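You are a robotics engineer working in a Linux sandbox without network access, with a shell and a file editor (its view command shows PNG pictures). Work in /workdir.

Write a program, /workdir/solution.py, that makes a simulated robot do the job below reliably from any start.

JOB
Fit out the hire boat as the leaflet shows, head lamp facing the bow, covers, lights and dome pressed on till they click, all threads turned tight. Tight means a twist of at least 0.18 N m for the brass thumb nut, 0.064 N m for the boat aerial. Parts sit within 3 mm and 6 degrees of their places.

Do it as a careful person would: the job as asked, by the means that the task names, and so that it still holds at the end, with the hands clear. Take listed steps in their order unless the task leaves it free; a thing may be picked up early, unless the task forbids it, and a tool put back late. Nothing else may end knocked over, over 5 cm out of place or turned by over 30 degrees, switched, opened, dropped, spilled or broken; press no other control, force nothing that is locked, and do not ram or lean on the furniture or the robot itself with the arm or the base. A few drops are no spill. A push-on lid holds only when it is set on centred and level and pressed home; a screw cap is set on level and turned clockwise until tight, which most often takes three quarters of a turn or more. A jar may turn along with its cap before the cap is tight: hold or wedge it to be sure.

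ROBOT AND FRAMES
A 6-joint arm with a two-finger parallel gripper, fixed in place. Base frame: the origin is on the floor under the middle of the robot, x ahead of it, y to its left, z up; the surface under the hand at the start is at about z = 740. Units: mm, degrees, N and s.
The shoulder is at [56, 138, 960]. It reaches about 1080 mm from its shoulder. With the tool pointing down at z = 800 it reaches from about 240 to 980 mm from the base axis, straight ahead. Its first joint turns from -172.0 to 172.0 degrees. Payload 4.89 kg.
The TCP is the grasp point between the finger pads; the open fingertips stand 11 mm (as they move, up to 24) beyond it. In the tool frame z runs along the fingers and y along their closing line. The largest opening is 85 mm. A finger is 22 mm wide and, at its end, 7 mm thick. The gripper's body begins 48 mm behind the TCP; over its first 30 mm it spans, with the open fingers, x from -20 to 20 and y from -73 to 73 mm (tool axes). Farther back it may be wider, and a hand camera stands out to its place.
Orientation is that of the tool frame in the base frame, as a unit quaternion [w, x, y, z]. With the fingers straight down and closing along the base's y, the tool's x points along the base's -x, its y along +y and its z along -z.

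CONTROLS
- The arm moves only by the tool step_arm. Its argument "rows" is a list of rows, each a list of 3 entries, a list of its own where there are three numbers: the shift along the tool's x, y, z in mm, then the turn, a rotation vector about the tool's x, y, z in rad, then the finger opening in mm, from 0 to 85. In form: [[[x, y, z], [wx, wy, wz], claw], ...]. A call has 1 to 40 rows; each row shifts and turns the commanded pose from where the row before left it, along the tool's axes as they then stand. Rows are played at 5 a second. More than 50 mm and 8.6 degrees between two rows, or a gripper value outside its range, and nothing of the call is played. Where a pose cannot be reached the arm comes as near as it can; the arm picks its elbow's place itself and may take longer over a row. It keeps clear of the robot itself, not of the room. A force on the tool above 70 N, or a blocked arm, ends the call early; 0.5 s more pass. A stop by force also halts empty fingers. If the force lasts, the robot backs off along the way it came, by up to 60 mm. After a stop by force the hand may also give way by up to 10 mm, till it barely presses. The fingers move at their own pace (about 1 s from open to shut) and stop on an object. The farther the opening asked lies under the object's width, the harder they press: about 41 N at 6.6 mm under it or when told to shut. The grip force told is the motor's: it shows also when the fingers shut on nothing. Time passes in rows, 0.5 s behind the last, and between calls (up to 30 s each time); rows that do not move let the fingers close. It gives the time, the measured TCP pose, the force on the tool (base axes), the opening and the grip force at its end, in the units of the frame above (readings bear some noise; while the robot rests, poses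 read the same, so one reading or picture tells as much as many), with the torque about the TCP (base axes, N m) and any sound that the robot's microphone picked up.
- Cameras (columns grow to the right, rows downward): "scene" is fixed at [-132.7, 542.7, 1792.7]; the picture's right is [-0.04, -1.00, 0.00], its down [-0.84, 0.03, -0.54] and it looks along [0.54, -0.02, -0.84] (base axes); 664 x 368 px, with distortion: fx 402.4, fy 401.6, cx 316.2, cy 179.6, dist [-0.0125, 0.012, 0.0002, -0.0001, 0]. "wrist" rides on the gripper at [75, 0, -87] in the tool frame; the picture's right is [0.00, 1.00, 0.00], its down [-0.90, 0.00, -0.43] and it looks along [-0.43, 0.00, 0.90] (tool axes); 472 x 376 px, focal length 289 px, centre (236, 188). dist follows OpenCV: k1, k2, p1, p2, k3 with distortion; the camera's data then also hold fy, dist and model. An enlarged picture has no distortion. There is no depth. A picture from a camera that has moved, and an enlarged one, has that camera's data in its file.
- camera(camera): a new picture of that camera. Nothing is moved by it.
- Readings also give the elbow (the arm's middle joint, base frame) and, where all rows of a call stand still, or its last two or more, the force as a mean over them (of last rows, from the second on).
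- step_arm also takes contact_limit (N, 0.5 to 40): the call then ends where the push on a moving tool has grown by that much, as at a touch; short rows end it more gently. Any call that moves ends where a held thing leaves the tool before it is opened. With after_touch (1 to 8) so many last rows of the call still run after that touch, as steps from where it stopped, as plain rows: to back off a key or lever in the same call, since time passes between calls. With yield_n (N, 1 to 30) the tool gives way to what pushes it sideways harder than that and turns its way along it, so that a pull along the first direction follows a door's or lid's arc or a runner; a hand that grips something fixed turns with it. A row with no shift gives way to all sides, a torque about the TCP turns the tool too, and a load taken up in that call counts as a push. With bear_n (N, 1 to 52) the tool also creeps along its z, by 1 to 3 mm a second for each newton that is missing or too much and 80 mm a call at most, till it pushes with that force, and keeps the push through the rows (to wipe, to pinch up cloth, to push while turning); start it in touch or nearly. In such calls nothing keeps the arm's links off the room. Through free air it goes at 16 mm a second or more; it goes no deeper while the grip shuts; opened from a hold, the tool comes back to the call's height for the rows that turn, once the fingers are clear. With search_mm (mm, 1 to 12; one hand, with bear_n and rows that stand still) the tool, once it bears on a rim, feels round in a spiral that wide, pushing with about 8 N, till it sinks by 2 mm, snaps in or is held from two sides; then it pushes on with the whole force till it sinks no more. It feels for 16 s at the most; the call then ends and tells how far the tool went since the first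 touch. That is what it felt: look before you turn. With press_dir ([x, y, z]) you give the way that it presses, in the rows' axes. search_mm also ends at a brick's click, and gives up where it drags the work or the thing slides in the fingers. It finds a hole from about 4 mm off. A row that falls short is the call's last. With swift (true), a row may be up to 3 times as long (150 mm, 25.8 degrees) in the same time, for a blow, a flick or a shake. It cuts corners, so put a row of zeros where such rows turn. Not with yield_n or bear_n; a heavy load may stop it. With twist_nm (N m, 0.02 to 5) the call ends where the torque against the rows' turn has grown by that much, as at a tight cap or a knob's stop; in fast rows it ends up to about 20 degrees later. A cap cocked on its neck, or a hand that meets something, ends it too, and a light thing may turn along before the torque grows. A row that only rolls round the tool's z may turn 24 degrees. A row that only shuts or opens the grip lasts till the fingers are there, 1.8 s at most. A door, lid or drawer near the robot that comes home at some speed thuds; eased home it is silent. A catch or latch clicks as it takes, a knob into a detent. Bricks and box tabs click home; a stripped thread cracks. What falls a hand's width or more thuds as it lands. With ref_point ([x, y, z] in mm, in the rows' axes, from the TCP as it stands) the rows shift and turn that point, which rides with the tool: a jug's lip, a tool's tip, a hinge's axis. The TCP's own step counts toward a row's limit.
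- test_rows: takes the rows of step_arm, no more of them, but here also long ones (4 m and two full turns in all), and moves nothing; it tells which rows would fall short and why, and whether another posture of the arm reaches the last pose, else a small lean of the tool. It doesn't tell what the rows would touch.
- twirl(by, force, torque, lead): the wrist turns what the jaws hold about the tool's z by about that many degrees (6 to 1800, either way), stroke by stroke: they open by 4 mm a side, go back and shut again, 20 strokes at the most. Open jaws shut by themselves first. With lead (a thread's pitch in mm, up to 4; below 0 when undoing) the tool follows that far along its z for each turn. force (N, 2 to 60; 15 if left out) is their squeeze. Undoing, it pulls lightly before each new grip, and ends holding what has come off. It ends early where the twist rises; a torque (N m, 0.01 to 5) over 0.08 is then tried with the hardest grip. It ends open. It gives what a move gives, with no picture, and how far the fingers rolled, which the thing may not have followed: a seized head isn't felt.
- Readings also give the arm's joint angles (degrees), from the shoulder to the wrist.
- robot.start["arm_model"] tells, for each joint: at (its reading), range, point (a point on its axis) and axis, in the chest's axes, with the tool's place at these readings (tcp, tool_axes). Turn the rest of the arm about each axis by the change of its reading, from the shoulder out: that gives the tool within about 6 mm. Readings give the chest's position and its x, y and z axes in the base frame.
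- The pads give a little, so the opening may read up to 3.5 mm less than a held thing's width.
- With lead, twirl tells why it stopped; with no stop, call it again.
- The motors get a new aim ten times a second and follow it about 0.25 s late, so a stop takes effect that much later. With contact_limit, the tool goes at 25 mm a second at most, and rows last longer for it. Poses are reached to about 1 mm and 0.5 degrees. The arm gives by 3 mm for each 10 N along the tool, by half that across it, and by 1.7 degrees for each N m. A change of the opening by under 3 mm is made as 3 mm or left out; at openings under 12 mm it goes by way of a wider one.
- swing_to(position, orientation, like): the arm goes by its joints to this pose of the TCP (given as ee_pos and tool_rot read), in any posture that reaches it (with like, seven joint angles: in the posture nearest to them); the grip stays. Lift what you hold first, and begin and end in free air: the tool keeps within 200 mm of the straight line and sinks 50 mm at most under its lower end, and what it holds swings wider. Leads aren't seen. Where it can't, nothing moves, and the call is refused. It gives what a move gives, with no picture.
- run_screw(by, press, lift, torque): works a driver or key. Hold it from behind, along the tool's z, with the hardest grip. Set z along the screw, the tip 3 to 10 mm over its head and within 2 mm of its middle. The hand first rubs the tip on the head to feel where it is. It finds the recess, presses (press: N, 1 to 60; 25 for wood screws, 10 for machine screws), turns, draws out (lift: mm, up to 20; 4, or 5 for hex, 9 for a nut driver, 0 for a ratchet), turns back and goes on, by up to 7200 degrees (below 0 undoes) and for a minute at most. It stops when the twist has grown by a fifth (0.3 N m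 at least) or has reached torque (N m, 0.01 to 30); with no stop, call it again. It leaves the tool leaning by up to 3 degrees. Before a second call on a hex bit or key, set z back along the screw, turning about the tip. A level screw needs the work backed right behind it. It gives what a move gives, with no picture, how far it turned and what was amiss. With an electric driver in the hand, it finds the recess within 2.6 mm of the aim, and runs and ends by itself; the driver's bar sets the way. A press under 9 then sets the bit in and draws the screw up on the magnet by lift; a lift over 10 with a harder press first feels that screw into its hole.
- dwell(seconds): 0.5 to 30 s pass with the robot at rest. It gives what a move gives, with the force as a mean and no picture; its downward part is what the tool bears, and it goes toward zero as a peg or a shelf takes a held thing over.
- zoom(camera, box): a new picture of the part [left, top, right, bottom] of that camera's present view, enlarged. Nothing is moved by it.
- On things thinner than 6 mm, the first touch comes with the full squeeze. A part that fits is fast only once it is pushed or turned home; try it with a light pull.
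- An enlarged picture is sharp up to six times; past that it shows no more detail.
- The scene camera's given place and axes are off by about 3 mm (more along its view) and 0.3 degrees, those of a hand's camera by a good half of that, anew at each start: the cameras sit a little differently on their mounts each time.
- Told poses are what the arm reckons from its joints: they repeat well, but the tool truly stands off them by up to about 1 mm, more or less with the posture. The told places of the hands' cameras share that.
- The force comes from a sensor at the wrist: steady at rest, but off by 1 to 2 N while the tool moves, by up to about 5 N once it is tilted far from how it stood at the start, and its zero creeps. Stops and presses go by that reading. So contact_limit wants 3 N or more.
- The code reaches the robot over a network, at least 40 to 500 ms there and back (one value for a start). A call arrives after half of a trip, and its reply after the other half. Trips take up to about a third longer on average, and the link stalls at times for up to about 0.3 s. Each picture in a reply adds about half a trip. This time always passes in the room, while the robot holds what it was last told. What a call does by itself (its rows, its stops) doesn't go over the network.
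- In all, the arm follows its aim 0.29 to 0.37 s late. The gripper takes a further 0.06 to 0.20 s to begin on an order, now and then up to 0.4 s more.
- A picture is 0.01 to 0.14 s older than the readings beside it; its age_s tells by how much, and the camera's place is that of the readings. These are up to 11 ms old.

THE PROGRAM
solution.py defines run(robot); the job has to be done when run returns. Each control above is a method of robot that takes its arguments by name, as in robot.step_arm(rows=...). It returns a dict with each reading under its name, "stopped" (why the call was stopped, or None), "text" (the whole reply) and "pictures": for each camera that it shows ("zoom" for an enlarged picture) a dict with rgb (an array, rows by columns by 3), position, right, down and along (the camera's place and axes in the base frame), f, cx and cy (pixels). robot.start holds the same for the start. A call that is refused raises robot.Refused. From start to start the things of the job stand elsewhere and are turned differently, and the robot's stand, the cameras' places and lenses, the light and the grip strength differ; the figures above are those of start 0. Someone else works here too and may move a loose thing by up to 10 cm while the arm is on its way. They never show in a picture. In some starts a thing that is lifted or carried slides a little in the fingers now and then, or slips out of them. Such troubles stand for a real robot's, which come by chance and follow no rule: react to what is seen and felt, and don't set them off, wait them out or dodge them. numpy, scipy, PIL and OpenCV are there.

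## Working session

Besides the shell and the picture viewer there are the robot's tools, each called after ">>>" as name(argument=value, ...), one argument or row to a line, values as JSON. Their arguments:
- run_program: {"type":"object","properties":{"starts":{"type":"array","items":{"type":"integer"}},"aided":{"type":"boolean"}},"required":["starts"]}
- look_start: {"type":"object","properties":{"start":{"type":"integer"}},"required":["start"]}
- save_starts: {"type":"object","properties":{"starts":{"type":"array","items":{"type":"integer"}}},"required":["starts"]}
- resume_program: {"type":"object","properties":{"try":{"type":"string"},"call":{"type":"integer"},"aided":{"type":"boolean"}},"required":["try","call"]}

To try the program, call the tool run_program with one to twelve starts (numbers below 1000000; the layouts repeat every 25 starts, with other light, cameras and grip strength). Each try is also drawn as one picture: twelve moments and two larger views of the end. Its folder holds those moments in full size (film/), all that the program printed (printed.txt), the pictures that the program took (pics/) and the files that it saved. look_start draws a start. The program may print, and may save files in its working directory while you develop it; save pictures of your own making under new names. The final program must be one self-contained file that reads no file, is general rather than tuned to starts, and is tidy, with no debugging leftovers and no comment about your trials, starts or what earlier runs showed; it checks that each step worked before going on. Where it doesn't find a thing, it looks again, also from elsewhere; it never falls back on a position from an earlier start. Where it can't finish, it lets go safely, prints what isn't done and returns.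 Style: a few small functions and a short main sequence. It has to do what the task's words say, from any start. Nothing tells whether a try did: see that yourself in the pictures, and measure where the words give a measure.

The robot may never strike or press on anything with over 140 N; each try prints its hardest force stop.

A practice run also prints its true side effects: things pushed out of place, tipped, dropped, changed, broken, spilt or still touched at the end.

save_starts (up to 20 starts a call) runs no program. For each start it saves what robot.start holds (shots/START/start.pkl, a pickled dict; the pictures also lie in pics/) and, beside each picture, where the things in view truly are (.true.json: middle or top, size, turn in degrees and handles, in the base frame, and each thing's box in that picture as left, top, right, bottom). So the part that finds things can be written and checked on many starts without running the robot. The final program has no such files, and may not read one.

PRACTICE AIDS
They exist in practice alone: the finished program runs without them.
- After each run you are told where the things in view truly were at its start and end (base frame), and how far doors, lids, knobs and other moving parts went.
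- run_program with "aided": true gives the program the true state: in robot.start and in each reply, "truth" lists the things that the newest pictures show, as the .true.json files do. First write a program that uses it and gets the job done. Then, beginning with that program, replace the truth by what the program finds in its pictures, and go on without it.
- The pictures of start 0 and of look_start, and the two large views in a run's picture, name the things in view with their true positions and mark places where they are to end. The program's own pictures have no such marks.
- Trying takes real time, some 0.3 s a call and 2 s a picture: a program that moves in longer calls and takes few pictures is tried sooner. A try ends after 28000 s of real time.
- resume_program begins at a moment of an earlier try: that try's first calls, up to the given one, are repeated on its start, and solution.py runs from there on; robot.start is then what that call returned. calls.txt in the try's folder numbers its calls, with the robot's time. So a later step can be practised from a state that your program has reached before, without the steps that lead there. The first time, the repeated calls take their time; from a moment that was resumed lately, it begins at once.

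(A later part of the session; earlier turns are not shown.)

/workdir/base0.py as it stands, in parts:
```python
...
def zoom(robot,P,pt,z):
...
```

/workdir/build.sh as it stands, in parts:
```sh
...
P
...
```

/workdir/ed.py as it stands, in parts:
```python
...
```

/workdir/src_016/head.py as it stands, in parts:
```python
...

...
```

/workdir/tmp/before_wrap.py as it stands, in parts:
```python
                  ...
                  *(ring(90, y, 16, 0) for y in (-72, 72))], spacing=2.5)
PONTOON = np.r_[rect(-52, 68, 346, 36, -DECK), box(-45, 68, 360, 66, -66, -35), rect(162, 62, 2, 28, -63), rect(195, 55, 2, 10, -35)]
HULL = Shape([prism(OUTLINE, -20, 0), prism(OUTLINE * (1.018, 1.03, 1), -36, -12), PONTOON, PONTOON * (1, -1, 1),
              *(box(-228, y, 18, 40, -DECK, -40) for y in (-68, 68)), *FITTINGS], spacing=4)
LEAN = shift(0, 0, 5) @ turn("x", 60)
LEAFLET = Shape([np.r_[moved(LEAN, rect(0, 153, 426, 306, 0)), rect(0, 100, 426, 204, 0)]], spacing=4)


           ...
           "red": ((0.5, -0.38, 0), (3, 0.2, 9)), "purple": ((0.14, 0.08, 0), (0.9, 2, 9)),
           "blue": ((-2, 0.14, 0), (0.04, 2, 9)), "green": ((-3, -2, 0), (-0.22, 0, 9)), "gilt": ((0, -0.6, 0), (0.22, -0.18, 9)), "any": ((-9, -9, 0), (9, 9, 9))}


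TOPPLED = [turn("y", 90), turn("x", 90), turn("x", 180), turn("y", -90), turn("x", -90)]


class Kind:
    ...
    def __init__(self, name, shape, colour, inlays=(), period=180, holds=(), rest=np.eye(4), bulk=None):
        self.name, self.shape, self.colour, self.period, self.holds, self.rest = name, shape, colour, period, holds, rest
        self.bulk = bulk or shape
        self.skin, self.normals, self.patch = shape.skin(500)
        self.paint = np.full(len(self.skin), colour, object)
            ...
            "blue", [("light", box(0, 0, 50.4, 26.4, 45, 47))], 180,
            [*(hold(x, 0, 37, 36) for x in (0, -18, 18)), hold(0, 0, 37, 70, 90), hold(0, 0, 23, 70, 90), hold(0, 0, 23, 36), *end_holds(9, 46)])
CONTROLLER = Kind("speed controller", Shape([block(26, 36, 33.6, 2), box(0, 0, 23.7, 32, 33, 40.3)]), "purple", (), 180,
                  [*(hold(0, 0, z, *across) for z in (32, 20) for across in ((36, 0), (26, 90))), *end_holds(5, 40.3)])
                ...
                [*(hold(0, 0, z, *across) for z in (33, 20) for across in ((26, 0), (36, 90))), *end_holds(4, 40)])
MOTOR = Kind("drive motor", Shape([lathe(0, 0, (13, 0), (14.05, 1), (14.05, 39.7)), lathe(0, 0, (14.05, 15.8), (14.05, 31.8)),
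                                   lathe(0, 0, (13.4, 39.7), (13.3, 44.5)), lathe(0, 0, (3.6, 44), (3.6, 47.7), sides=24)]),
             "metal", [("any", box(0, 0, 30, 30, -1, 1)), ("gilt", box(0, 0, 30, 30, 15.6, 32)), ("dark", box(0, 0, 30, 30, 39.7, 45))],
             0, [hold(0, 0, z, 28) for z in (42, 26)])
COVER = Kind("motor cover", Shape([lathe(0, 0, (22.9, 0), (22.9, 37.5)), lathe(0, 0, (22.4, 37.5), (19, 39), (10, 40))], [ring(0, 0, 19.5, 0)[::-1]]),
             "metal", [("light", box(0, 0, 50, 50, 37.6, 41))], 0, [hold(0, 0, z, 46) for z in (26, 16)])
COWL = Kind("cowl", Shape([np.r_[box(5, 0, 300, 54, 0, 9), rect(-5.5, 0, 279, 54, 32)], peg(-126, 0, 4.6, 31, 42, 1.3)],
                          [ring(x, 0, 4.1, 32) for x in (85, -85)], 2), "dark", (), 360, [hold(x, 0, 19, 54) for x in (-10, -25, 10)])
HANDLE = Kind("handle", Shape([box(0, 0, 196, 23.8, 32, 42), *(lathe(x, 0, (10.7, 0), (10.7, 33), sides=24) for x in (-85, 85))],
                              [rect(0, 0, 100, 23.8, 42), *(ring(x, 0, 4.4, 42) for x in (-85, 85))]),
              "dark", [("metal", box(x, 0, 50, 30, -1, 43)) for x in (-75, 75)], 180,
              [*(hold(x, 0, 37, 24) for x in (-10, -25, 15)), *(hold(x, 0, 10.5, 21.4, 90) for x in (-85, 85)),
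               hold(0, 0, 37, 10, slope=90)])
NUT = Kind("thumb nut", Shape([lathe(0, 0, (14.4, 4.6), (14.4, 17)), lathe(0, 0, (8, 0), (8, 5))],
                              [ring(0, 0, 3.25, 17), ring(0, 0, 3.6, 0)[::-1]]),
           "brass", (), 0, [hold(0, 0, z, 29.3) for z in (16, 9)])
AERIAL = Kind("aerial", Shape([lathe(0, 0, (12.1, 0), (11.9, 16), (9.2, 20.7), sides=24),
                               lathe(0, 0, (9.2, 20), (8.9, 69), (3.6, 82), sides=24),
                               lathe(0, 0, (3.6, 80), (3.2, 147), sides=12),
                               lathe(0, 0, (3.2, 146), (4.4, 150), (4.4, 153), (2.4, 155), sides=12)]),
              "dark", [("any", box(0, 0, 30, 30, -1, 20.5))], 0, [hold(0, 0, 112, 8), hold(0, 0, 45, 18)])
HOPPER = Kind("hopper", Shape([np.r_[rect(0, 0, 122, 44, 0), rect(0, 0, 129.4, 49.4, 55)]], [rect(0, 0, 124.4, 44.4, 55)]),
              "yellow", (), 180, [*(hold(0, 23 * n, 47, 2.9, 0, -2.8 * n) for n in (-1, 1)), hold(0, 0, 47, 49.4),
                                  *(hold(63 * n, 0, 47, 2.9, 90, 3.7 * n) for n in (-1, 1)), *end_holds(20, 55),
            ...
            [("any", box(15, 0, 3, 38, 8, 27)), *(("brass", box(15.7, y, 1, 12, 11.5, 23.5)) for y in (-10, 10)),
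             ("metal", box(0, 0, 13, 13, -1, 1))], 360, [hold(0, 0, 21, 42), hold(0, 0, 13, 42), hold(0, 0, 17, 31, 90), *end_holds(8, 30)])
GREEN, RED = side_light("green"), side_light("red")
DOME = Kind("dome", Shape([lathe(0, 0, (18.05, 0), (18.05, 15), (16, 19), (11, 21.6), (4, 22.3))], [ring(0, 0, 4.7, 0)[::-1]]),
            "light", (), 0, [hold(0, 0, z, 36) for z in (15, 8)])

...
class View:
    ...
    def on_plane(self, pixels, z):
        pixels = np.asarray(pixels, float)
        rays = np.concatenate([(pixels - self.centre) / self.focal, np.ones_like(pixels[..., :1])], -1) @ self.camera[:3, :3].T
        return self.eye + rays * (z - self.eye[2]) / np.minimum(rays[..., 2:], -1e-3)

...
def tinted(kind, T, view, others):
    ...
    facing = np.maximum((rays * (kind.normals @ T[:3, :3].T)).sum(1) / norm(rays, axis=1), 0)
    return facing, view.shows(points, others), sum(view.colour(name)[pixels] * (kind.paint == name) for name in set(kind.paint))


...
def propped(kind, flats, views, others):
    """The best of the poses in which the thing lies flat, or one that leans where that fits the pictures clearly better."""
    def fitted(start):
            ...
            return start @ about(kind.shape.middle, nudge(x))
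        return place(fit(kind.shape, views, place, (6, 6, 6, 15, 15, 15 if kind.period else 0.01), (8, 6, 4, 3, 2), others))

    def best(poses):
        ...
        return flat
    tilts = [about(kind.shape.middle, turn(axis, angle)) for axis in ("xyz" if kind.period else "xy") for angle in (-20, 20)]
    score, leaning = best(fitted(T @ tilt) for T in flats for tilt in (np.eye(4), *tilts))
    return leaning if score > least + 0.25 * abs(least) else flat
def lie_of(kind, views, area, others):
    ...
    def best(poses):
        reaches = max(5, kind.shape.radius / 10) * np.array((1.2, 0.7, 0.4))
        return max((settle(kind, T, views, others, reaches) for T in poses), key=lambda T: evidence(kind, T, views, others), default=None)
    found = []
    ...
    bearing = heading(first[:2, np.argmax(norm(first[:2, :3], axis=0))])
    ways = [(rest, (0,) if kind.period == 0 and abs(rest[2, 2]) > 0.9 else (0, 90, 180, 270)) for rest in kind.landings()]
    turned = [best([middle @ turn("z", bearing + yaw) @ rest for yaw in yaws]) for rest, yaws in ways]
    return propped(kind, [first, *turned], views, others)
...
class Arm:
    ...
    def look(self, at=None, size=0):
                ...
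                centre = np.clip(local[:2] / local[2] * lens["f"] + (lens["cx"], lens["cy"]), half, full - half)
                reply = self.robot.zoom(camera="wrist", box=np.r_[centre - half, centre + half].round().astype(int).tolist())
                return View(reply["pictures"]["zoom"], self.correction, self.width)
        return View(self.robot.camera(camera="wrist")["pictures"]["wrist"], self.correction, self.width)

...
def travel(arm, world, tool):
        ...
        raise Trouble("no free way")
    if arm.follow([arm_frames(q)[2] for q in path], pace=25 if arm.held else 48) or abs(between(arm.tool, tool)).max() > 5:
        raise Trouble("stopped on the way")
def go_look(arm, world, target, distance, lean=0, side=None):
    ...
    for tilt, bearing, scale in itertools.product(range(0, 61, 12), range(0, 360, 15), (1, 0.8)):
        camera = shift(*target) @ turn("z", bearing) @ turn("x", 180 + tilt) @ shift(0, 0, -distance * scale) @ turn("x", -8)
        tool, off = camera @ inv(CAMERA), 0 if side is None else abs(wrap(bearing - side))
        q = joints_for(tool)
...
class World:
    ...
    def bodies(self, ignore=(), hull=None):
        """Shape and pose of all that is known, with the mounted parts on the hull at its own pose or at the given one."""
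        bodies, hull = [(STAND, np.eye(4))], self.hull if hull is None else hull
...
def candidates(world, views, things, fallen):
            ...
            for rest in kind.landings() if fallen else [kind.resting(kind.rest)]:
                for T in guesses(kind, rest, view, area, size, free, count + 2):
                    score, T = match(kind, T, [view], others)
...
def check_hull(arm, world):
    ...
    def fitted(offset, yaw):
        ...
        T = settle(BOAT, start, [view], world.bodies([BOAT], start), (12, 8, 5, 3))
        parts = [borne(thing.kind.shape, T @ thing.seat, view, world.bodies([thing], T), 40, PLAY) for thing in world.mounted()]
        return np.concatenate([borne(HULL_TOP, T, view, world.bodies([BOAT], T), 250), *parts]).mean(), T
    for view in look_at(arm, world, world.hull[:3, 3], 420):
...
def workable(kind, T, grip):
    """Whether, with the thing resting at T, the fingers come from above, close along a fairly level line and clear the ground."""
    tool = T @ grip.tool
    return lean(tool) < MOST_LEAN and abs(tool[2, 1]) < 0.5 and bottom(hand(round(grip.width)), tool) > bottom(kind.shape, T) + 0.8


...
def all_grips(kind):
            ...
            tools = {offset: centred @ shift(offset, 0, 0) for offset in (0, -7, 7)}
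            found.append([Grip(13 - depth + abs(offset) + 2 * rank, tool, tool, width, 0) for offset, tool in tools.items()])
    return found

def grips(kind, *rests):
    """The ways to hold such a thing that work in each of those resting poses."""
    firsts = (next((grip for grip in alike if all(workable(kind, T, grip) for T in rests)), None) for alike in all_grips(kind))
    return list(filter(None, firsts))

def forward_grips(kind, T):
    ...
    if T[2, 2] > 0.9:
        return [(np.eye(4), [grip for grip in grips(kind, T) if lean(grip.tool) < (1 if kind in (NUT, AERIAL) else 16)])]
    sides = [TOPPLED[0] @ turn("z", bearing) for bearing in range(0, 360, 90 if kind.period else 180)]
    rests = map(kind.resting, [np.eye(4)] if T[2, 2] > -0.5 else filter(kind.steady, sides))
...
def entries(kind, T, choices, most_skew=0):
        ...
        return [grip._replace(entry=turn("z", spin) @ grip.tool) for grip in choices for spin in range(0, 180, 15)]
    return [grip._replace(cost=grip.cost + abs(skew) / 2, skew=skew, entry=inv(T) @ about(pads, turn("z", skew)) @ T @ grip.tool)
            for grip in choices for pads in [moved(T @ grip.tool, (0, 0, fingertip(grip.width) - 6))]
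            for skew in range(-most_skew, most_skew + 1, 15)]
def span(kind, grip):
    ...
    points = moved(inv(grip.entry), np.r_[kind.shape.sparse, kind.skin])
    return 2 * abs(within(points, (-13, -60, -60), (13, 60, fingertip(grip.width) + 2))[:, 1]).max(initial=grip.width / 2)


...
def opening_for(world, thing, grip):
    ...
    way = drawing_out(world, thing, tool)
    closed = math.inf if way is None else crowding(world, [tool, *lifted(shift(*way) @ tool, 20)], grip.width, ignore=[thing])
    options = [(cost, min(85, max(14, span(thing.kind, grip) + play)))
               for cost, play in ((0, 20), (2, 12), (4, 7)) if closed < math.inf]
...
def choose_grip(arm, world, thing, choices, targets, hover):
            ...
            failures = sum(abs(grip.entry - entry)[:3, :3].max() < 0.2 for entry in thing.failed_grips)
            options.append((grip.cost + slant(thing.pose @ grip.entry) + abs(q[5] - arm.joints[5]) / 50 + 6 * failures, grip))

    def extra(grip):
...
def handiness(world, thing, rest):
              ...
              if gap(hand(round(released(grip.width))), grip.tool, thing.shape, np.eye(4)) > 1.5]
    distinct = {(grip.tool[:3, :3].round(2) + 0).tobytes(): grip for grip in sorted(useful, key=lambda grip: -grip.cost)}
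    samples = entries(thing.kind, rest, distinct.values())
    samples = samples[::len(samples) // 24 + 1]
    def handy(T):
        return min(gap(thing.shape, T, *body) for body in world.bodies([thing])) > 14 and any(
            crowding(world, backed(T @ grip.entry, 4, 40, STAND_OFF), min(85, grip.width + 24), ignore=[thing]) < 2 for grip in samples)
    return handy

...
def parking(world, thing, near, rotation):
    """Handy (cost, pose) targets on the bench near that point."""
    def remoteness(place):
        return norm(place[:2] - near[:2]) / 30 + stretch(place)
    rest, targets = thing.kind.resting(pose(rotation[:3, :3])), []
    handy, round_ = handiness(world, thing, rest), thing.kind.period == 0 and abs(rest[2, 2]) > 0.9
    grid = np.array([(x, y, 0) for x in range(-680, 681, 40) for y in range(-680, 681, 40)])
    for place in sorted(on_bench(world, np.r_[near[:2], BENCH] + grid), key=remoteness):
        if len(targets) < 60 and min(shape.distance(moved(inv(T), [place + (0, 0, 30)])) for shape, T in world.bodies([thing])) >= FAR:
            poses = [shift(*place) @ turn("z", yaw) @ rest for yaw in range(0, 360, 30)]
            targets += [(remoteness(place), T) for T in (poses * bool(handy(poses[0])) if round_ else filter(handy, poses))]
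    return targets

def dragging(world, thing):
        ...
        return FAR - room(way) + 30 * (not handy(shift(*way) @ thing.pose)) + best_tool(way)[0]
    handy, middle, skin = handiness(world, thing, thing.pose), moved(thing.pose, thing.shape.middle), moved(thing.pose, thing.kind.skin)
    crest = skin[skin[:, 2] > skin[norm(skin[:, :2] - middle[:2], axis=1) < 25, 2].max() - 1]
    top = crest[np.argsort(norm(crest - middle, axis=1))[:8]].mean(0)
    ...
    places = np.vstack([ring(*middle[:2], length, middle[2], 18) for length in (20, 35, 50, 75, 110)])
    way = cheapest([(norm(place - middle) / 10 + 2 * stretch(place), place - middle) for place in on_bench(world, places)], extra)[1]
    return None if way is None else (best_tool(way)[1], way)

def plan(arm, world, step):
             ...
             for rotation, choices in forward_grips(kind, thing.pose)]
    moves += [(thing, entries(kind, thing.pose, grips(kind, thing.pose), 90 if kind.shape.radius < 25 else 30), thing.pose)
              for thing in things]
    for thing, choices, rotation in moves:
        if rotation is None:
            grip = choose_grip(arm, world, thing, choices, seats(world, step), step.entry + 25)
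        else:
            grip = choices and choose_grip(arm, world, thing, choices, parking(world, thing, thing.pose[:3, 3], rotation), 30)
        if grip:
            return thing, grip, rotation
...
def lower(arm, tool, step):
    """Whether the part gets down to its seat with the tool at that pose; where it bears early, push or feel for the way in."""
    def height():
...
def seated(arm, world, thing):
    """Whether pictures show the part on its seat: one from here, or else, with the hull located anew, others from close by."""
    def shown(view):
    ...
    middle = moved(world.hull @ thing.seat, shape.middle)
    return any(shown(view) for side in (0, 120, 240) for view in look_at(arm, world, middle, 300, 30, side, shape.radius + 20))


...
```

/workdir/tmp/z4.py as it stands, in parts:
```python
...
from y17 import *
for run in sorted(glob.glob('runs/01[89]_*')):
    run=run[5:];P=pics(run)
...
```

```bash
cd /workdir; cp -r src tmp/src_prewrap; python3 - <<'E'
from ed import *
# ---- models
sub('b',"""PONTOON = np.r_[rect(-52, 68, 346, 36, -DECK), box(-45, 68, 360, 66, -66, -35), rect(162""","""PONTOON = np.r_[rect(-52, 68, 346, 36, -DECK), box(-45, 68, 360, 66, -66, -35),
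                rect(162""")
sub('b',"""spacing=4)


# Bounds""","""spacing=4)
TOPPLED = [turn("y", 90), turn("x", 90), turn("x", 180), turn("y", -90), turn("x", -90)]

# Bounds""")
sub('b',"""(-0.22, 0, 9)), "gilt": ((0, -0.6, 0), (0.22, -0.18, 9)), "any": ((-9, -9, 0), (9, 9, 9))}


TOPPLED = [turn("y", 90), turn("x", 90), turn("x", 180), turn("y", -90), turn("x", -90)]
""","""(-0.22, 0, 9)),
           "gilt": ((0, -0.6, 0), (0.22, -0.18, 9)), "any": ((-9, -9, 0), (9, 9, 9))}
""")
sub('b',"""        self.name, self.shape, self.colour, self.period, self.holds, self.rest = name, shape, colour, period, holds, rest
        self.bulk = bulk or shape
""","""        self.name, self.shape, self.colour, self.period = name, shape, colour, period
        self.holds, self.rest, self.bulk = holds, rest, bulk or shape
""")
sub('b',"""hold(0, 0, 37, 70, 90), hold(0, 0, 23, 70, 90), hold(0, 0, 23, 36), *end""","""hold(0, 0, 37, 70, 90), hold(0, 0, 23, 70, 90),
             hold(0, 0, 23, 36), *end""")
cut('b','MOTOR = Kind','NUT = Kind','''MOTOR = Kind("drive motor",
             Shape([lathe(0, 0, (13, 0), (14.05, 1), (14.05, 39.7)), lathe(0, 0, (14.05, 15.8), (14.05, 31.8)),
                    lathe(0, 0, (13.4, 39.7), (13.3, 44.5)), lathe(0, 0, (3.6, 44), (3.6, 47.7), sides=24)]),
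             "metal", [("any", box(0, 0, 30, 30, -1, 1)), ("gilt", box(0, 0, 30, 30, 15.6, 32)),
                       ("dark", box(0, 0, 30, 30, 39.7, 45))], 0, [hold(0, 0, z, 28) for z in (42, 26)])
COVER = Kind("motor cover",
             Shape([lathe(0, 0, (22.9, 0), (22.9, 37.5)), lathe(0, 0, (22.4, 37.5), (19, 39), (10, 40))],
                   [ring(0, 0, 19.5, 0)[::-1]]),
             "metal", [("light", box(0, 0, 50, 50, 37.6, 41))], 0, [hold(0, 0, z, 46) for z in (26, 16)])
COWL = Kind("cowl",
            Shape([np.r_[box(5, 0, 300, 54, 0, 9), rect(-5.5, 0, 279, 54, 32)], peg(-126, 0, 4.6, 31, 42, 1.3)],
                  [ring(x, 0, 4.1, 32) for x in (85, -85)], 2),
            "dark", (), 360, [hold(x, 0, 19, 54) for x in (-10, -25, 10)])
HANDLE = Kind("handle",
              Shape([box(0, 0, 196, 23.8, 32, 42), *(lathe(x, 0, (10.7, 0), (10.7, 33), sides=24) for x in (-85, 85))],
                    [rect(0, 0, 100, 23.8, 42), *(ring(x, 0, 4.4, 42) for x in (-85, 85))]),
              "dark", [("metal", box(x, 0, 50, 30, -1, 43)) for x in (-75, 75)], 180,
              [*(hold(x, 0, 37, 24) for x in (-10, -25, 15)), *(hold(x, 0, 10.5, 21.4, 90) for x in (-85, 85)),
               hold(0, 0, 37, 10, slope=90)])
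''')
sub('b','''HOPPER = Kind("hopper", Shape(''','''HOPPER = Kind("hopper",
              Shape(''')
sub('b',"""-1, 1))], 360, [hold(0, 0, 21, 42)""","""-1, 1))], 360,
            [hold(0, 0, 21, 42)""")
sub('b',"""(4, 22.3))], [ring(0, 0, 4.7, 0)[::-1]]),""","""(4, 22.3))],
                          [ring(0, 0, 4.7, 0)[::-1]]),""")
# ---- see
sub('d',"""        rays = np.concatenate([(pixels - self.centre) / self.focal, np.ones_like(pixels[..., :1])], -1) @ self.camera[:3, :3].T
""","""        local = np.concatenate([(pixels - self.centre) / self.focal, np.ones_like(pixels[..., :1])], -1)
        rays = local @ self.camera[:3, :3].T
""")
sub('d',"""    return facing, view.shows(points, others), sum(view.colour(name)[pixels] * (kind.paint == name) for name in set(kind.paint))
""","""    agreement = sum(view.colour(name)[pixels] * (kind.paint == name) for name in set(kind.paint))
    return facing, view.shows(points, others), agreement
""")
sub('d',"The best of the poses in which the thing lies flat, or one that leans where that fits the pictures clearly better.","The best of the poses in which the thing lies flat, or a leaning one where that fits clearly better.")
sub('d',"""        return place(fit(kind.shape, views, place, (6, 6, 6, 15, 15, 15 if kind.period else 0.01), (8, 6, 4, 3, 2), others))
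""","""        spread = (6, 6, 6, 15, 15, 15 if kind.period else 0.01)
        return place(fit(kind.shape, views, place, spread, (8, 6, 4, 3, 2), others))
""")
sub('d',"""    tilts = [about(kind.shape.middle, turn(axis, angle)) for axis in""","""    tilts = [about(kind.shape.middle, turn(axis, angle))
             for axis in""")
sub('d',"""        return max((settle(kind, T, views, others, reaches) for T in poses), key=""","""        settled = (settle(kind, T, views, others, reaches) for T in poses)
        return max(settled, key=""")
sub('d',"""else (0, 90, 180, 270)) for rest in kind.landings()]""","""else (0, 90, 180, 270))
            for rest in kind.landings()]""")
# ---- arm
sub('e',"""                reply = self.robot.zoom(camera="wrist", box=np.r_[centre - half, centre + half].round().astype(int).tolist())
                return View(reply["pictures"]["zoom"], self.correction, self.width)
""","""                part = np.r_[centre - half, centre + half].round().astype(int).tolist()
                return View(self.robot.zoom(camera="wrist", box=part)["pictures"]["zoom"], self.correction, self.width)
""")
sub('e',"""    if arm.follow([arm_frames(q)[2] for q in path], pace=25 if arm.held else 48) or abs(""","""    stopped = arm.follow([arm_frames(q)[2] for q in path], pace=25 if arm.held else 48)
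    if stopped or abs(""")
sub('e',"""        camera = shift(*target) @ turn("z", bearing) @ turn("x", 180 + tilt) @ shift(0, 0, -distance * scale) @ turn("x", -8)
        tool, off = camera @ inv(CAMERA), 0 if side""","""        camera = shift(*target) @ turn("z", bearing) @ turn("x", 180 + tilt) @ shift(0, 0, -distance * scale)
        tool, off = camera @ turn("x", -8) @ inv(CAMERA), 0 if side""")
# ---- world
sub('f',"Shape and pose of all that is known, with the mounted parts on the hull at its own pose or at the given one.","Shape and pose of all that is known, with the hull and its mounted parts at that pose if one is given.")
sub('f',"""world.bodies([thing], T), 40, PLAY) for thing in world.mounted()]""","""world.bodies([thing], T), 40, PLAY)
                 for thing in world.mounted()]""")
# ---- plan
sub('g',"Whether, with the thing resting at T, the fingers come from above, close along a fairly level line and clear the ground.","Whether, with the thing resting at T, the fingers come from above, close fairly level and clear the ground.")
sub('g',"""    return lean(tool) < MOST_LEAN and abs(tool[2, 1]) < 0.5 and bottom(hand(round(grip.width)), tool) > bottom(kind.shape, T) + 0.8
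""","""    return (lean(tool) < MOST_LEAN and abs(tool[2, 1]) < 0.5
            and bottom(hand(round(grip.width)), tool) > bottom(kind.shape, T) + 0.8)
""")
sub('g',"""tool, tool, width, 0) for offset""","""tool, tool, width, 0)
                          for offset""")
sub('g',"""for T in rests)), None) for alike""","""for T in rests)), None)
              for alike""")
sub('g',"""        return [(np.eye(4), [grip for grip in grips(kind, T) if lean(grip.tool) < (1 if kind in (NUT, AERIAL) else 16)])]
""","""        most_lean = 1 if kind in (NUT, AERIAL) else 16
        return [(np.eye(4), [grip for grip in grips(kind, T) if lean(grip.tool) < most_lean])]
""")
sub('g',"""skew=skew, entry=inv(T)""","""skew=skew,
                          entry=inv(T)""")
sub('g',"""    return 2 * abs(within(points, (-13, -60, -60), (13, 60, fingertip(grip.width) + 2))[:, 1]).max(initial=grip.width / 2)
""","""    between_pads = within(points, (-13, -60, -60), (13, 60, fingertip(grip.width) + 2))
    return 2 * abs(between_pads[:, 1]).max(initial=grip.width / 2)
""")
sub('g',"""    closed = math.inf if way is None else crowding(world, [tool, *lifted(shift(*way) @ tool, 20)], grip.width, ignore=[thing])
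""","""    if way is None:
        return math.inf, None
    closed = crowding(world, [tool, *lifted(shift(*way) @ tool, 20)], grip.width, ignore=[thing])
""")
sub('g',"""            options.append((grip.cost + slant(thing.pose @ grip.entry) + abs(q[5] - arm.joints[5]) / 50 + 6 * failures, grip))
""","""            cost = grip.cost + slant(thing.pose @ grip.entry) + abs(q[5] - arm.joints[5]) / 50 + 6 * failures
            options.append((cost, grip))
""")
sub('g',""".tobytes(): grip for grip in sorted(""",""".tobytes(): grip
                for grip in sorted(""")
sub('g',"""ignore=[thing]) < 2 for grip in samples)""","""ignore=[thing]) < 2
            for grip in samples)""")
sub('g',"""    def remoteness(place):
        return norm(place[:2] - near[:2]) / 30 + stretch(place)
""","""    def remoteness(place):
        return norm(place[:2] - near[:2]) / 30 + stretch(place)

    def empty(place):
        return min(shape.distance(moved(inv(T), [place + (0, 0, 30)])) for shape, T in world.bodies([thing])) >= FAR
""")
sub('g',"""and min(shape.distance(moved(inv(T), [place + (0, 0, 30)])) for shape, T in world.bodies([thing])) >= FAR:
""","""and empty(place):
""")
sub('g',"""            targets += [(remoteness(place), T) for T in (poses * bool(handy(poses[0])) if round_ else filter(handy, poses))]
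""","""            poses = poses * bool(handy(poses[0])) if round_ else filter(handy, poses)
            targets += [(remoteness(place), T) for T in poses]
""")
sub('g',"""    handy, middle, skin = handiness(world, thing, thing.pose), moved(thing.pose, thing.shape.middle), moved(thing.pose, thing.kind.skin)
""","""    handy = handiness(world, thing, thing.pose)
    middle, skin = moved(thing.pose, thing.shape.middle), moved(thing.pose, thing.kind.skin)
""")
sub('g',"""    way = cheapest([(norm(place - middle) / 10 + 2 * stretch(place), place - middle) for place in on_bench(world, places)], extra)[1]
""","""    ways = [(norm(place - middle) / 10 + 2 * stretch(place), place - middle) for place in on_bench(world, places)]
    way = cheapest(ways, extra)[1]
""")
sub('g',"""    moves += [(thing, entries(kind, thing.pose, grips(kind, thing.pose), 90 if kind.shape.radius < 25 else 30), thing.pose)
              for thing in things]
""","""    most_skew = 90 if kind.shape.radius < 25 else 30
    moves += [(thing, entries(kind, thing.pose, grips(kind, thing.pose), most_skew), thing.pose) for thing in things]
""")
sub('g',"""    for thing, choices, rotation in moves:
        if rotation is None:
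            grip = choose_grip(arm, world, thing, choices, seats(world, step), step.entry + 25)
        else:
            grip = choices and choose_grip(arm, world, thing, choices, parking(world, thing, thing.pose[:3, 3], rotation), 30)
""","""    for thing, choices, rotation in (move for move in moves if move[1]):
        if rotation is None:
            grip = choose_grip(arm, world, thing, choices, seats(world, step), step.entry + 25)
        else:
            grip = choose_grip(arm, world, thing, choices, parking(world, thing, thing.pose[:3, 3], rotation), 30)
""")
# ---- work
sub('h',"Whether the part gets down to its seat with the tool at that pose; where it bears early, push or feel for the way in.","Whether the part gets down to its seat, with the tool at that pose; if it bears early, feel for the way in.")
sub('h',"Whether pictures show the part on its seat: one from here, or else, with the hull located anew, others from close by.","Whether a picture from here shows the part on its seat, or else closer ones after a new look at the hull.")
sub('h',"""    return any(shown(view) for side in (0, 120, 240) for view in""","""    return any(shown(view) for side in (0, 120, 240)
               for view in""")
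E
awk 'length>120 {print FILENAME":"FNR": "$0}' src/*.py; ./build.sh; python3 - <<'E'
import ast,difflib
a,b=(ast.unparse(ast.parse(open(f).read())).split('\n') for f in('tmp/before_wrap.py','solution.py'))
for l in difflib.unified_diff(a,b,n=0,lineterm=''):
    if not l.startswith('@@'): print(l[:200])
E
```

```text
--- 
+++ 
+TOPPLED = [turn('y', 90), turn('x', 90), turn('x', 180), turn('y', -90), turn('x', -90)]
-TOPPLED = [turn('y', 90), turn('x', 90), turn('x', 180), turn('y', -90), turn('x', -90)]
-        self.name, self.shape, self.colour, self.period, self.holds, self.rest = (name, shape, colour, period, holds, rest)
-        self.bulk = bulk or shape
+        self.name, self.shape, self.colour, self.period = (name, shape, colour, period)
+        self.holds, self.rest, self.bulk = (holds, rest, bulk or shape)
-        rays = np.concatenate([(pixels - self.centre) / self.focal, np.ones_like(pixels[..., :1])], -1) @ self.camera[:3, :3].T
+        local = np.concatenate([(pixels - self.centre) / self.focal, np.ones_like(pixels[..., :1])], -1)
+        rays = local @ self.camera[:3, :3].T
-    return (facing, view.shows(points, others), sum((view.colour(name)[pixels] * (kind.paint == name) for name in set(kind.paint))))
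+    agreement = sum((view.colour(name)[pixels] * (kind.paint == name) for name in set(kind.paint)))
+    return (facing, view.shows(points, others), agreement)
-    """The best of the poses in which the thing lies flat, or one that leans where that fits the pictures clearly better."""
+    """The best of the poses in which the thing lies flat, or a leaning one where that fits clearly better."""
-        return place(fit(kind.shape, views, place, (6, 6, 6, 15, 15, 15 if kind.period else 0.01), (8, 6, 4, 3, 2), others))
+        spread = (6, 6, 6, 15, 15, 15 if kind.period else 0.01)
+        return place(fit(kind.shape, views, place, spread, (8, 6, 4, 3, 2), others))
-        return max((settle(kind, T, views, others, reaches) for T in poses), key=lambda T: evidence(kind, T, views, others), default=None)
+        settled = (settle(kind, T, views, others, reaches) for T in poses)
+        return max(settled, key=lambda T: evidence(kind, T, views, others), default=None)
-                reply = self.robot.zoom(camera='wrist', box=np.r_[centre - half, centre + half].round().astype(int).tolist())
-                return View(reply['pictures']['zoom'], self.correction, self.width)
+                part = np.r_[centre - half, centre + half].round().astype(int).tolist()
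+                return View(self.robot.zoom(camera='wrist', box=part)['pictures']['zoom'], self.correction, self.width)
-    if arm.follow([arm_frames(q)[2] for q in path], pace=25 if arm.held else 48) or abs(between(arm.tool, tool)).max() > 5:
+    stopped = arm.follow([arm_frames(q)[2] for q in path], pace=25 if arm.held else 48)
+    if stopped or abs(between(arm.tool, tool)).max() > 5:
-        camera = shift(*target) @ turn('z', bearing) @ turn('x', 180 + tilt) @ shift(0, 0, -distance * scale) @ turn('x', -8)
-        tool, off = (camera @ inv(CAMERA), 0 if side is None else abs(wrap(bearing - side)))
+        camera = shift(*target) @ turn('z', bearing) @ turn('x', 180 + tilt) @ shift(0, 0, -distance * scale)
+        tool, off = (camera @ turn('x', -8) @ inv(CAMERA), 0 if side is None else abs(wrap(bearing - side)))
-        """Shape and pose of all that is known, with the mounted parts on the hull at its own pose or at the given one."""
+        """Shape and pose of all that is known, with the hull and its mounted parts at that pose if one is given."""
-    """Whether, with the thing resting at T, the fingers come from above, close along a fairly level line and clear the ground."""
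+    """Whether, with the thing resting at T, the fingers come from above, close fairly level and clear the ground."""
-        return [(np.eye(4), [grip for grip in grips(kind, T) if lean(grip.tool) < (1 if kind in (NUT, AERIAL) else 16)])]
+        most_lean = 1 if kind in (NUT, AERIAL) else 16
+        return [(np.eye(4), [grip for grip in grips(kind, T) if lean(grip.tool) < most_lean])]
-    return 2 * abs(within(points, (-13, -60, -60), (13, 60, fingertip(grip.width) + 2))[:, 1]).max(initial=grip.width / 2)
+    between_pads = within(points, (-13, -60, -60), (13, 60, fingertip(grip.width) + 2))
+    return 2 * abs(between_pads[:, 1]).max(initial=grip.width / 2)
-    closed = math.inf if way is None else crowding(world, [tool, *lifted(shift(*way) @ tool, 20)], grip.width, ignore=[thing])
+    if way is None:
+        return (math.inf, None)
+    closed = crowding(world, [tool, *lifted(shift(*way) @ tool, 20)], grip.width, ignore=[thing])
-            options.append((grip.cost + slant(thing.pose @ grip.entry) + abs(q[5] - arm.joints[5]) / 50 + 6 * failures, grip))
+            cost = grip.cost + slant(thing.pose @ grip.entry) + abs(q[5] - arm.joints[5]) / 50 + 6 * failures
+            options.append((cost, grip))
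+
+    def empty(place):
+        return min((shape.distance(moved(inv(T), [place + (0, 0, 30)])) for shape, T in world.bodies([thing]))) >= FAR
-        if len(targets) < 60 and min((shape.distance(moved(inv(T), [place + (0, 0, 30)])) for shape, T in world.bodies([thing]))) >= FAR:
+        if len(targets) < 60 and empty(place):
-            targets += [(remoteness(place), T) for T in (poses * bool(handy(poses[0])) if round_ else filter(handy, poses))]
+            poses = poses * bool(handy(poses[0])) if round_ else filter(handy, poses)
+            targets += [(remoteness(place), T) for T in poses]
-    handy, middle, skin = (handiness(world, thing, thing.pose), moved(thing.pose, thing.shape.middle), moved(thing.pose, thing.kind.skin))
+    handy = handiness(world, thing, thing.pose)
+    middle, skin = (moved(thing.pose, thing.shape.middle), moved(thing.pose, thing.kind.skin))
-    way = cheapest([(norm(place - middle) / 10 + 2 * stretch(place), place - middle) for place in on_bench(world, places)], extra)[1]
+    ways = [(norm(place - middle) / 10 + 2 * stretch(place), place - middle) for place in on_bench(world, places)]
+    way = cheapest(ways, extra)[1]
-    moves += [(thing, entries(kind, thing.pose, grips(kind, thing.pose), 90 if kind.shape.radius < 25 else 30), thing.pose) for thing in things]
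-    for thing, choices, rotation in moves:
+    most_skew = 90 if kind.shape.radius < 25 else 30
+    moves += [(thing, entries(kind, thing.pose, grips(kind, thing.pose), most_skew), thing.pose) for thing in things]
+    for thing, choices, rotation in (move for move in moves if move[1]):
-            grip = choices and choose_grip(arm, world, thing, choices, parking(world, thing, thing.pose[:3, 3], rotation), 30)
+            grip = choose_grip(arm, world, thing, choices, parking(world, thing, thing.pose[:3, 3], rotation), 30)
-    """Whether the part gets down to its seat with the tool at that pose; where it bears early, push or feel for the way in."""
+    """Whether the part gets down to its seat, with the tool at that pose; if it bears early, feel for the way in."""
-    """Whether pictures show the part on its seat: one from here, or else, with the hull located anew, others from close by."""
+    """Whether a picture from here shows the part on its seat, or else closer ones after a new look at the hull."""
```

```bash
cd /workdir; cat > y18.py <<'E'
from y17 import *
for run in sys.argv[1:]:
    P=pics(run);n1=int(re.search(r'\[(\d+)\] survey missing',open(f'runs/{run}/log.txt').read())[1]);w,corr=ck(run,0)
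    old=[t.pose for t in w.things]
    for t in w.things: t.pose=None
    V=[View(loadpic(P[n]),corr,85) for n in sorted(n for n in P if n<=n1)[-6:]];t0=time.time();spot(w,V);out=[]
    for t in w.things:
        if t.pose is None: out.append('MISSING '+t.kind.name);continue
        o=min((T for T,u in zip(old,w.things) if u.kind is t.kind and T is not None),key=lambda T:norm(T[:3,3]-t.pose[:3,3]),default=None)
        d=between(o,t.pose)
        if norm(d[:3])>2 or t.kind in(RED,GREEN): out.append(f'{t.kind.name} d{norm(d[:3]):.0f} a{norm(d[3:]):.0f} like{likeness(t.kind,t.pose,V,w.bodies([t]))[0]:.2f}/{likeness(t.kind,o,V,w.bodies([t]))[0]:.2f}')
    print(run,out,round(time.time()-t0),flush=True)
E
(python3 y18.py 019_start{102,109,101,103,105,106} > tmp/o1 2>&1 &  python3 y18.py 019_start{107,111,75,79,83,85} > tmp/o2 2>&1; wait); cat tmp/o1 tmp/o2
```

```text
019_start102 ['MISSING aerial', 'green light d21 a96 like0.43/0.38', 'red light d0 a0 like0.67/0.67'] 43
019_start109 ['green light d25 a114 like0.54/0.38', 'red light d28 a180 like0.42/0.34'] 54
019_start101 ['green light d23 a76 like0.56/0.39', 'red light d0 a0 like0.65/0.65'] 52
019_start103 ['green light d0 a0 like0.66/0.66', 'red light d0 a0 like0.71/0.71'] 46
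019_start105 ['green light d0 a0 like0.59/0.59', 'red light d22 a98 like0.50/0.42'] 45
019_start106 ['green light d0 a0 like0.59/0.59', 'red light d0 a0 like0.66/0.66'] 50
019_start107 ['green light d0 a0 like0.66/0.66', 'red light d0 a0 like0.66/0.66'] 41
019_start111 ['green light d0 a0 like0.66/0.66', 'red light d0 a0 like0.70/0.70'] 49
019_start75 ['green light d0 a0 like0.60/0.60', 'red light d0 a0 like0.70/0.70'] 46
019_start79 ['green light d0 a0 like0.68/0.68', 'red light d0 a0 like0.61/0.61'] 54
019_start83 ['green light d0 a0 like0.61/0.61', 'red light d0 a0 like0.61/0.61'] 41
019_start85 ['green light d0 a0 like0.64/0.64', 'red light d0 a0 like0.57/0.57'] 48
```

```bash
cd /workdir; cat > tmp/z5.py <<'E'
import sys;sys.path.insert(0,'/workdir')
from y17 import *
run='019_start102';P=pics(run);w,corr=ck(run,0);t=w.things[12];print(t.pose[:3,3],moved(inv(w.area),t.pose[:3,3]))
V=[View(loadpic(P[n]),corr,85) for n in sorted(n for n in P if n<=31)[-6:]]
print([np.round(likeness(t.kind,t.pose,[v],w.bodies([t])),2) for v in V],likeness(t.kind,t.pose,V,w.bodies([t])))
ims=[draw(bgr(v),v,t.kind.shape,t.pose) for v in V]
cv2.imwrite('tmp/a.png',np.vstack([np.hstack(ims[:3]),np.hstack(ims[3:])]))
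E
python3 tmp/z5.py
```

```text
[269.5  605.86 740.6 ] [-275.26 -116.46   -0.  ]
[array([0.43, 0.62]), array([0., 0.]), array([0., 0.]), array([0., 0.]), array([0.62, 1.  ]), array([0.29, 1.  ])] (np.float64(0.4530615794028852), np.float64(1.0000000000000002))
```

View /workdir/tmp/a.png

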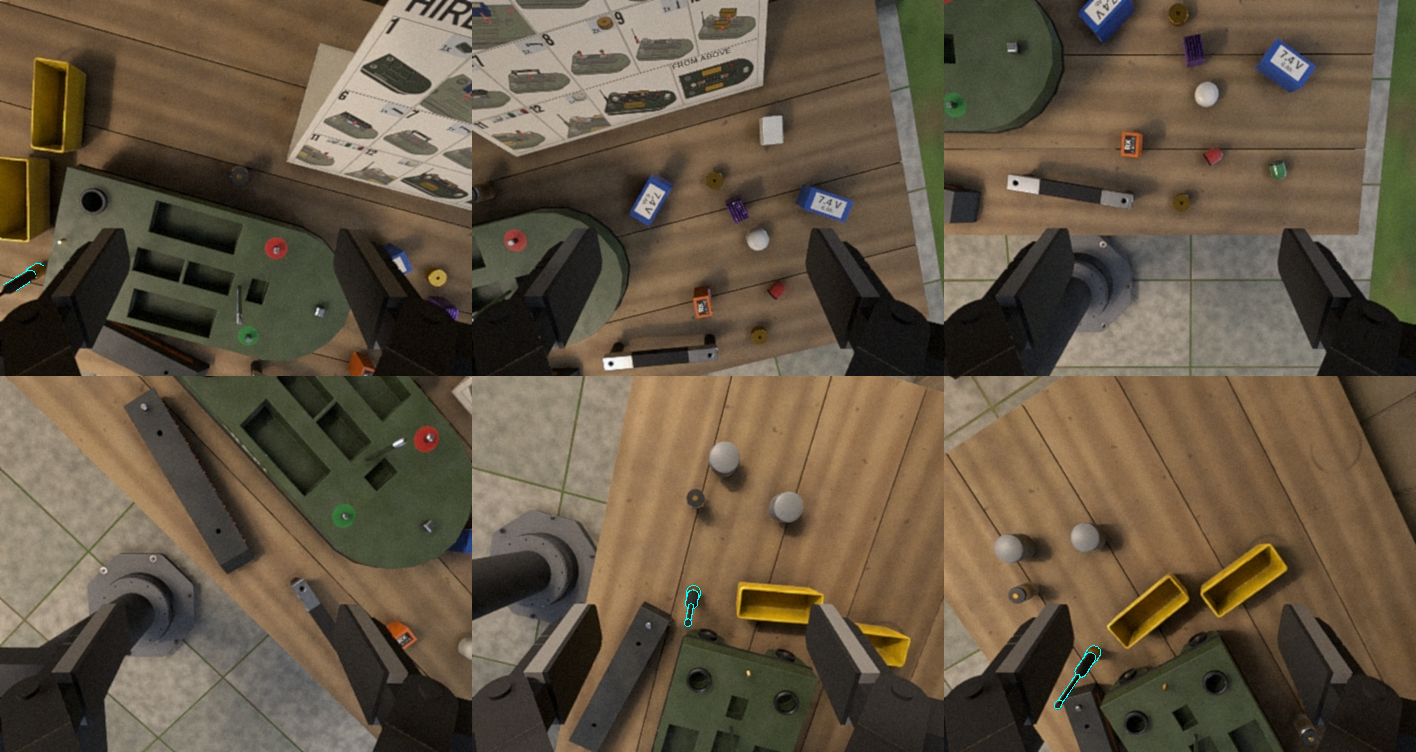

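```bash
cd /workdir; cat > tmp/z6.py <<'E'
import sys;sys.path.insert(0,'/workdir')
from y17 import *
for run in sorted(glob.glob('runs/01[89]_*')):
  run=run[5:]
  if not os.path.exists(f'runs/{run}/ck/0.pkl'): continue
  P=pics(run);w,corr=ck(run,0);t=w.things[12];T=t.pose;t.pose=None
  if T is None: continue
  n1=int(re.search(r'\[(\d+)\] survey missing',open(f'runs/{run}/log.txt').read())[1])
  V=[View(loadpic(P[n]),corr,85) for n in sorted(n for n in P if n<=n1)[-6:]];out=[]
  for v in V:
    l=likeness(t.kind,T,[v],w.bodies())
    if l[1]<.7: continue
    free=uncovered(v,BENCH+2,w.bodies());G=guesses(AERIAL,AERIAL.resting(AERIAL.rest),v,w.area,(1440,800),free,12)
    d=[norm(g[:2,3]-T[:2,3]) for g in G];k=[i for i,x in enumerate(d) if x<8]
    lines=np.array([cv2.dilate(line,np.ones((2,2))) for line in v.lines])
    px=v.project(moved(T,AERIAL.skin[AERIAL.paint=='dark'].mean(0)));pixel=(v.on_plane(v.centre,BENCH)-v.eye)@v.camera[:3,2]/v.focal
    nb=cv2.blur(v.colour('dark')*free,(max(3,round(24/pixel)),)*2)[v.index(px)]
    out.append('l%.2f h%.2f nb%.2f rank%s/%d'%(l[0],hint(AERIAL,np.eye(4),T[None,:3,3],v,free,lines)[0],nb,k[:1],len(G)))
  print(run,out,flush=True)
E
python3 tmp/z6.py
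```

```text
018_start75 ['l0.69 h0.27 nb0.55 rank[0]/12', 'l0.33 h0.02 nb0.13 rank[]/7']
018_start76 ['l0.72 h0.24 nb0.59 rank[0]/12', 'l0.37 h0.06 nb0.26 rank[0]/1']
018_start77 ['l0.69 h0.20 nb0.52 rank[0]/12', 'l0.32 h0.04 nb0.21 rank[0]/1']
018_start78 ['l0.60 h0.15 nb0.50 rank[0]/12']
018_start79 ['l0.44 h0.21 nb0.44 rank[0]/12']
018_start80 ['l0.59 h0.21 nb0.44 rank[]/12', 'l0.39 h0.05 nb0.30 rank[0]/4']
018_start81 ['l0.51 h0.11 nb0.36 rank[6]/12', 'l0.38 h0.06 nb0.24 rank[0]/2']
018_start82 ['l0.72 h0.29 nb0.59 rank[0]/12']
018_start83 ['l0.58 h0.19 nb0.48 rank[2]/12', 'l0.61 h0.16 nb0.40 rank[1]/12']
018_start84 ['l0.64 h0.24 nb0.60 rank[1]/12', 'l0.37 h0.05 nb0.21 rank[0]/2']
018_start86 ['l0.74 h0.21 nb0.55 rank[0]/12']
019_start101 ['l0.74 h0.24 nb0.64 rank[0]/12', 'l0.36 h0.06 nb0.32 rank[]/1']
019_start102 ['l0.62 h0.14 nb0.41 rank[3]/12', 'l0.29 h0.05 nb0.22 rank[3]/6']
019_start103 ['l0.58 h0.16 nb0.50 rank[0]/12', 'l0.23 h0.09 nb0.50 rank[0]/5']
019_start105 ['l0.57 h0.27 nb0.52 rank[0]/12', 'l0.35 h0.04 nb0.25 rank[]/1']
019_start106 ['l0.40 h0.13 nb0.40 rank[]/12', 'l0.36 h0.05 nb0.31 rank[0]/1']
019_start107 ['l0.69 h0.28 nb0.55 rank[0]/12']
019_start109 ['l0.64 h0.24 nb0.66 rank[0]/12', 'l0.36 h0.03 nb0.17 rank[5]/7']
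019_start111 ['l0.77 h0.28 nb0.58 rank[0]/12', 'l0.33 h0.01 nb0.20 rank[]/6']
019_start75 ['l0.67 h0.24 nb0.54 rank[0]/12', 'l0.34 h0.02 nb0.18 rank[]/6']
019_start79 ['l0.49 h0.24 nb0.41 rank[0]/12']
019_start83 ['l0.58 h0.20 nb0.52 rank[3]/12', 'l0.58 h0.13 nb0.40 rank[2]/12']
019_start85 ['l0.67 h0.20 nb0.60 rank[0]/12', 'l0.34 h0.04 nb0.18 rank[3]/6']
```

```bash
cd /workdir; python3 - <<'E'
from ed import *
sub('f',"free, count + 2):","free, count + (2 if fallen else 5)):")
E
(python3 y18.py 019_start{102,109,101,103,105,106} > tmp/o1 2>&1 &  python3 y18.py 019_start{107,111,75,79,83,85} > tmp/o2 2>&1; wait); cat tmp/o1 tmp/o2
```

```text
019_start102 ['green light d21 a96 like0.43/0.38', 'red light d0 a0 like0.67/0.67'] 49
019_start109 ['green light d25 a114 like0.54/0.38', 'red light d28 a180 like0.42/0.34'] 60
019_start101 ['green light d23 a76 like0.56/0.39', 'red light d0 a0 like0.65/0.65'] 61
019_start103 ['green light d0 a0 like0.66/0.66', 'red light d0 a0 like0.71/0.71'] 49
019_start105 ['green light d0 a0 like0.59/0.59', 'red light d22 a98 like0.50/0.42'] 52
019_start106 ['green light d0 a0 like0.59/0.59', 'red light d0 a0 like0.66/0.66'] 58
019_start107 ['green light d0 a0 like0.66/0.66', 'red light d0 a0 like0.66/0.66'] 44
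019_start111 ['green light d0 a0 like0.66/0.66', 'red light d0 a0 like0.70/0.70'] 54
019_start75 ['green light d0 a0 like0.60/0.60', 'red light d0 a0 like0.70/0.70'] 55
019_start79 ['green light d0 a0 like0.68/0.68', 'red light d0 a0 like0.61/0.61'] 58
019_start83 ['green light d0 a0 like0.61/0.61', 'red light d0 a0 like0.61/0.61'] 48
019_start85 ['green light d0 a0 like0.64/0.64', 'red light d0 a0 like0.57/0.57'] 56
```

```bash
cd /workdir; ls shots | sort -n | tr '\n' ' '; python3 - <<'E'
import json,glob
z=[]
for f in sorted(glob.glob('shots/*/pics/000_scene.true.json')):
    for t in json.load(open(f))['things']:
        if 'hull' in t['name']: z.append(t.get('centre',t.get('middle'))[2])
print(min(z),max(z),len(z))
E
./build.sh; rm -rf src_020; cp -r src src_020; cp solution.py tmp/final_020.py; grep -n "#" solution.py | grep -v "# -----"; wc solution.py; tail -45 solution.py
```

```text
0 1 2 3 4 5 6 7 8 9 10 11 827.0 827.0 12
223:# Bounds of log(red / green), log(blue / green) and log(brightness).
344:# The leaflet's steps: the part, its seat on the hull, how far above the seat it first engages,
345:# how far above it it may come to bear before it is fixed, and how it is fixed.
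1076:# tool is the hand's pose in the thing's frame once the pads lie flat on it, entry its pose before they close.
 1667 11040 83822 solution.py
        try:
            if arm.held:
                park(arm, world, arm.tool @ arm.in_hand)
            check_hull(arm, world)
            search(arm, world, [step.kind])
            thing, grip, rotation = plan(arm, world, step)
            if grip is None:
                drag(arm, world, thing)
                continue
            pick(arm, world, thing, grip)
            if rotation is None:
                return mount(arm, world, step)
            park(arm, world, rotation)
        except (Trouble, arm.robot.Refused) as trouble:
            print(f"{step.kind.name}: {trouble}")
            troubles[str(trouble)] += 1
            if max(troubles.values()) > 5 or len(world.mounted()) > STEPS.index(step):
                raise
    raise Trouble("too many tries")


def stand_clear(arm, world):
    """Set down what is still held, and raise the hand."""
    with contextlib.suppress(Trouble):
        if arm.held:
            park(arm, world, arm.tool @ arm.in_hand)
    with contextlib.suppress(Trouble):
        if arm.held:
            set_down(arm, shift(0, 0, BENCH - arm.tool[2, 3]) @ arm.tool)
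    arm.follow([arm_frames(q)[2] for q in ascent(arm.joints, [(hand(85), np.eye(4))], BENCH + 280)])


def run(robot):
    arm, world, todo = Arm(robot), World(), list(STEPS)
    try:
        find_boat(arm, world)
        calibrate(arm, world)
        survey(arm, world)
        search(arm, world, [step.kind for step in STEPS])
        while todo:
            do_step(arm, world, todo[0])
            todo.pop(0)
    except (Trouble, robot.Refused) as trouble:
        print(f"Stopped: {trouble}. Not done: {', '.join(step.kind.name for step in todo)}.")
    stand_clear(arm, world)
```

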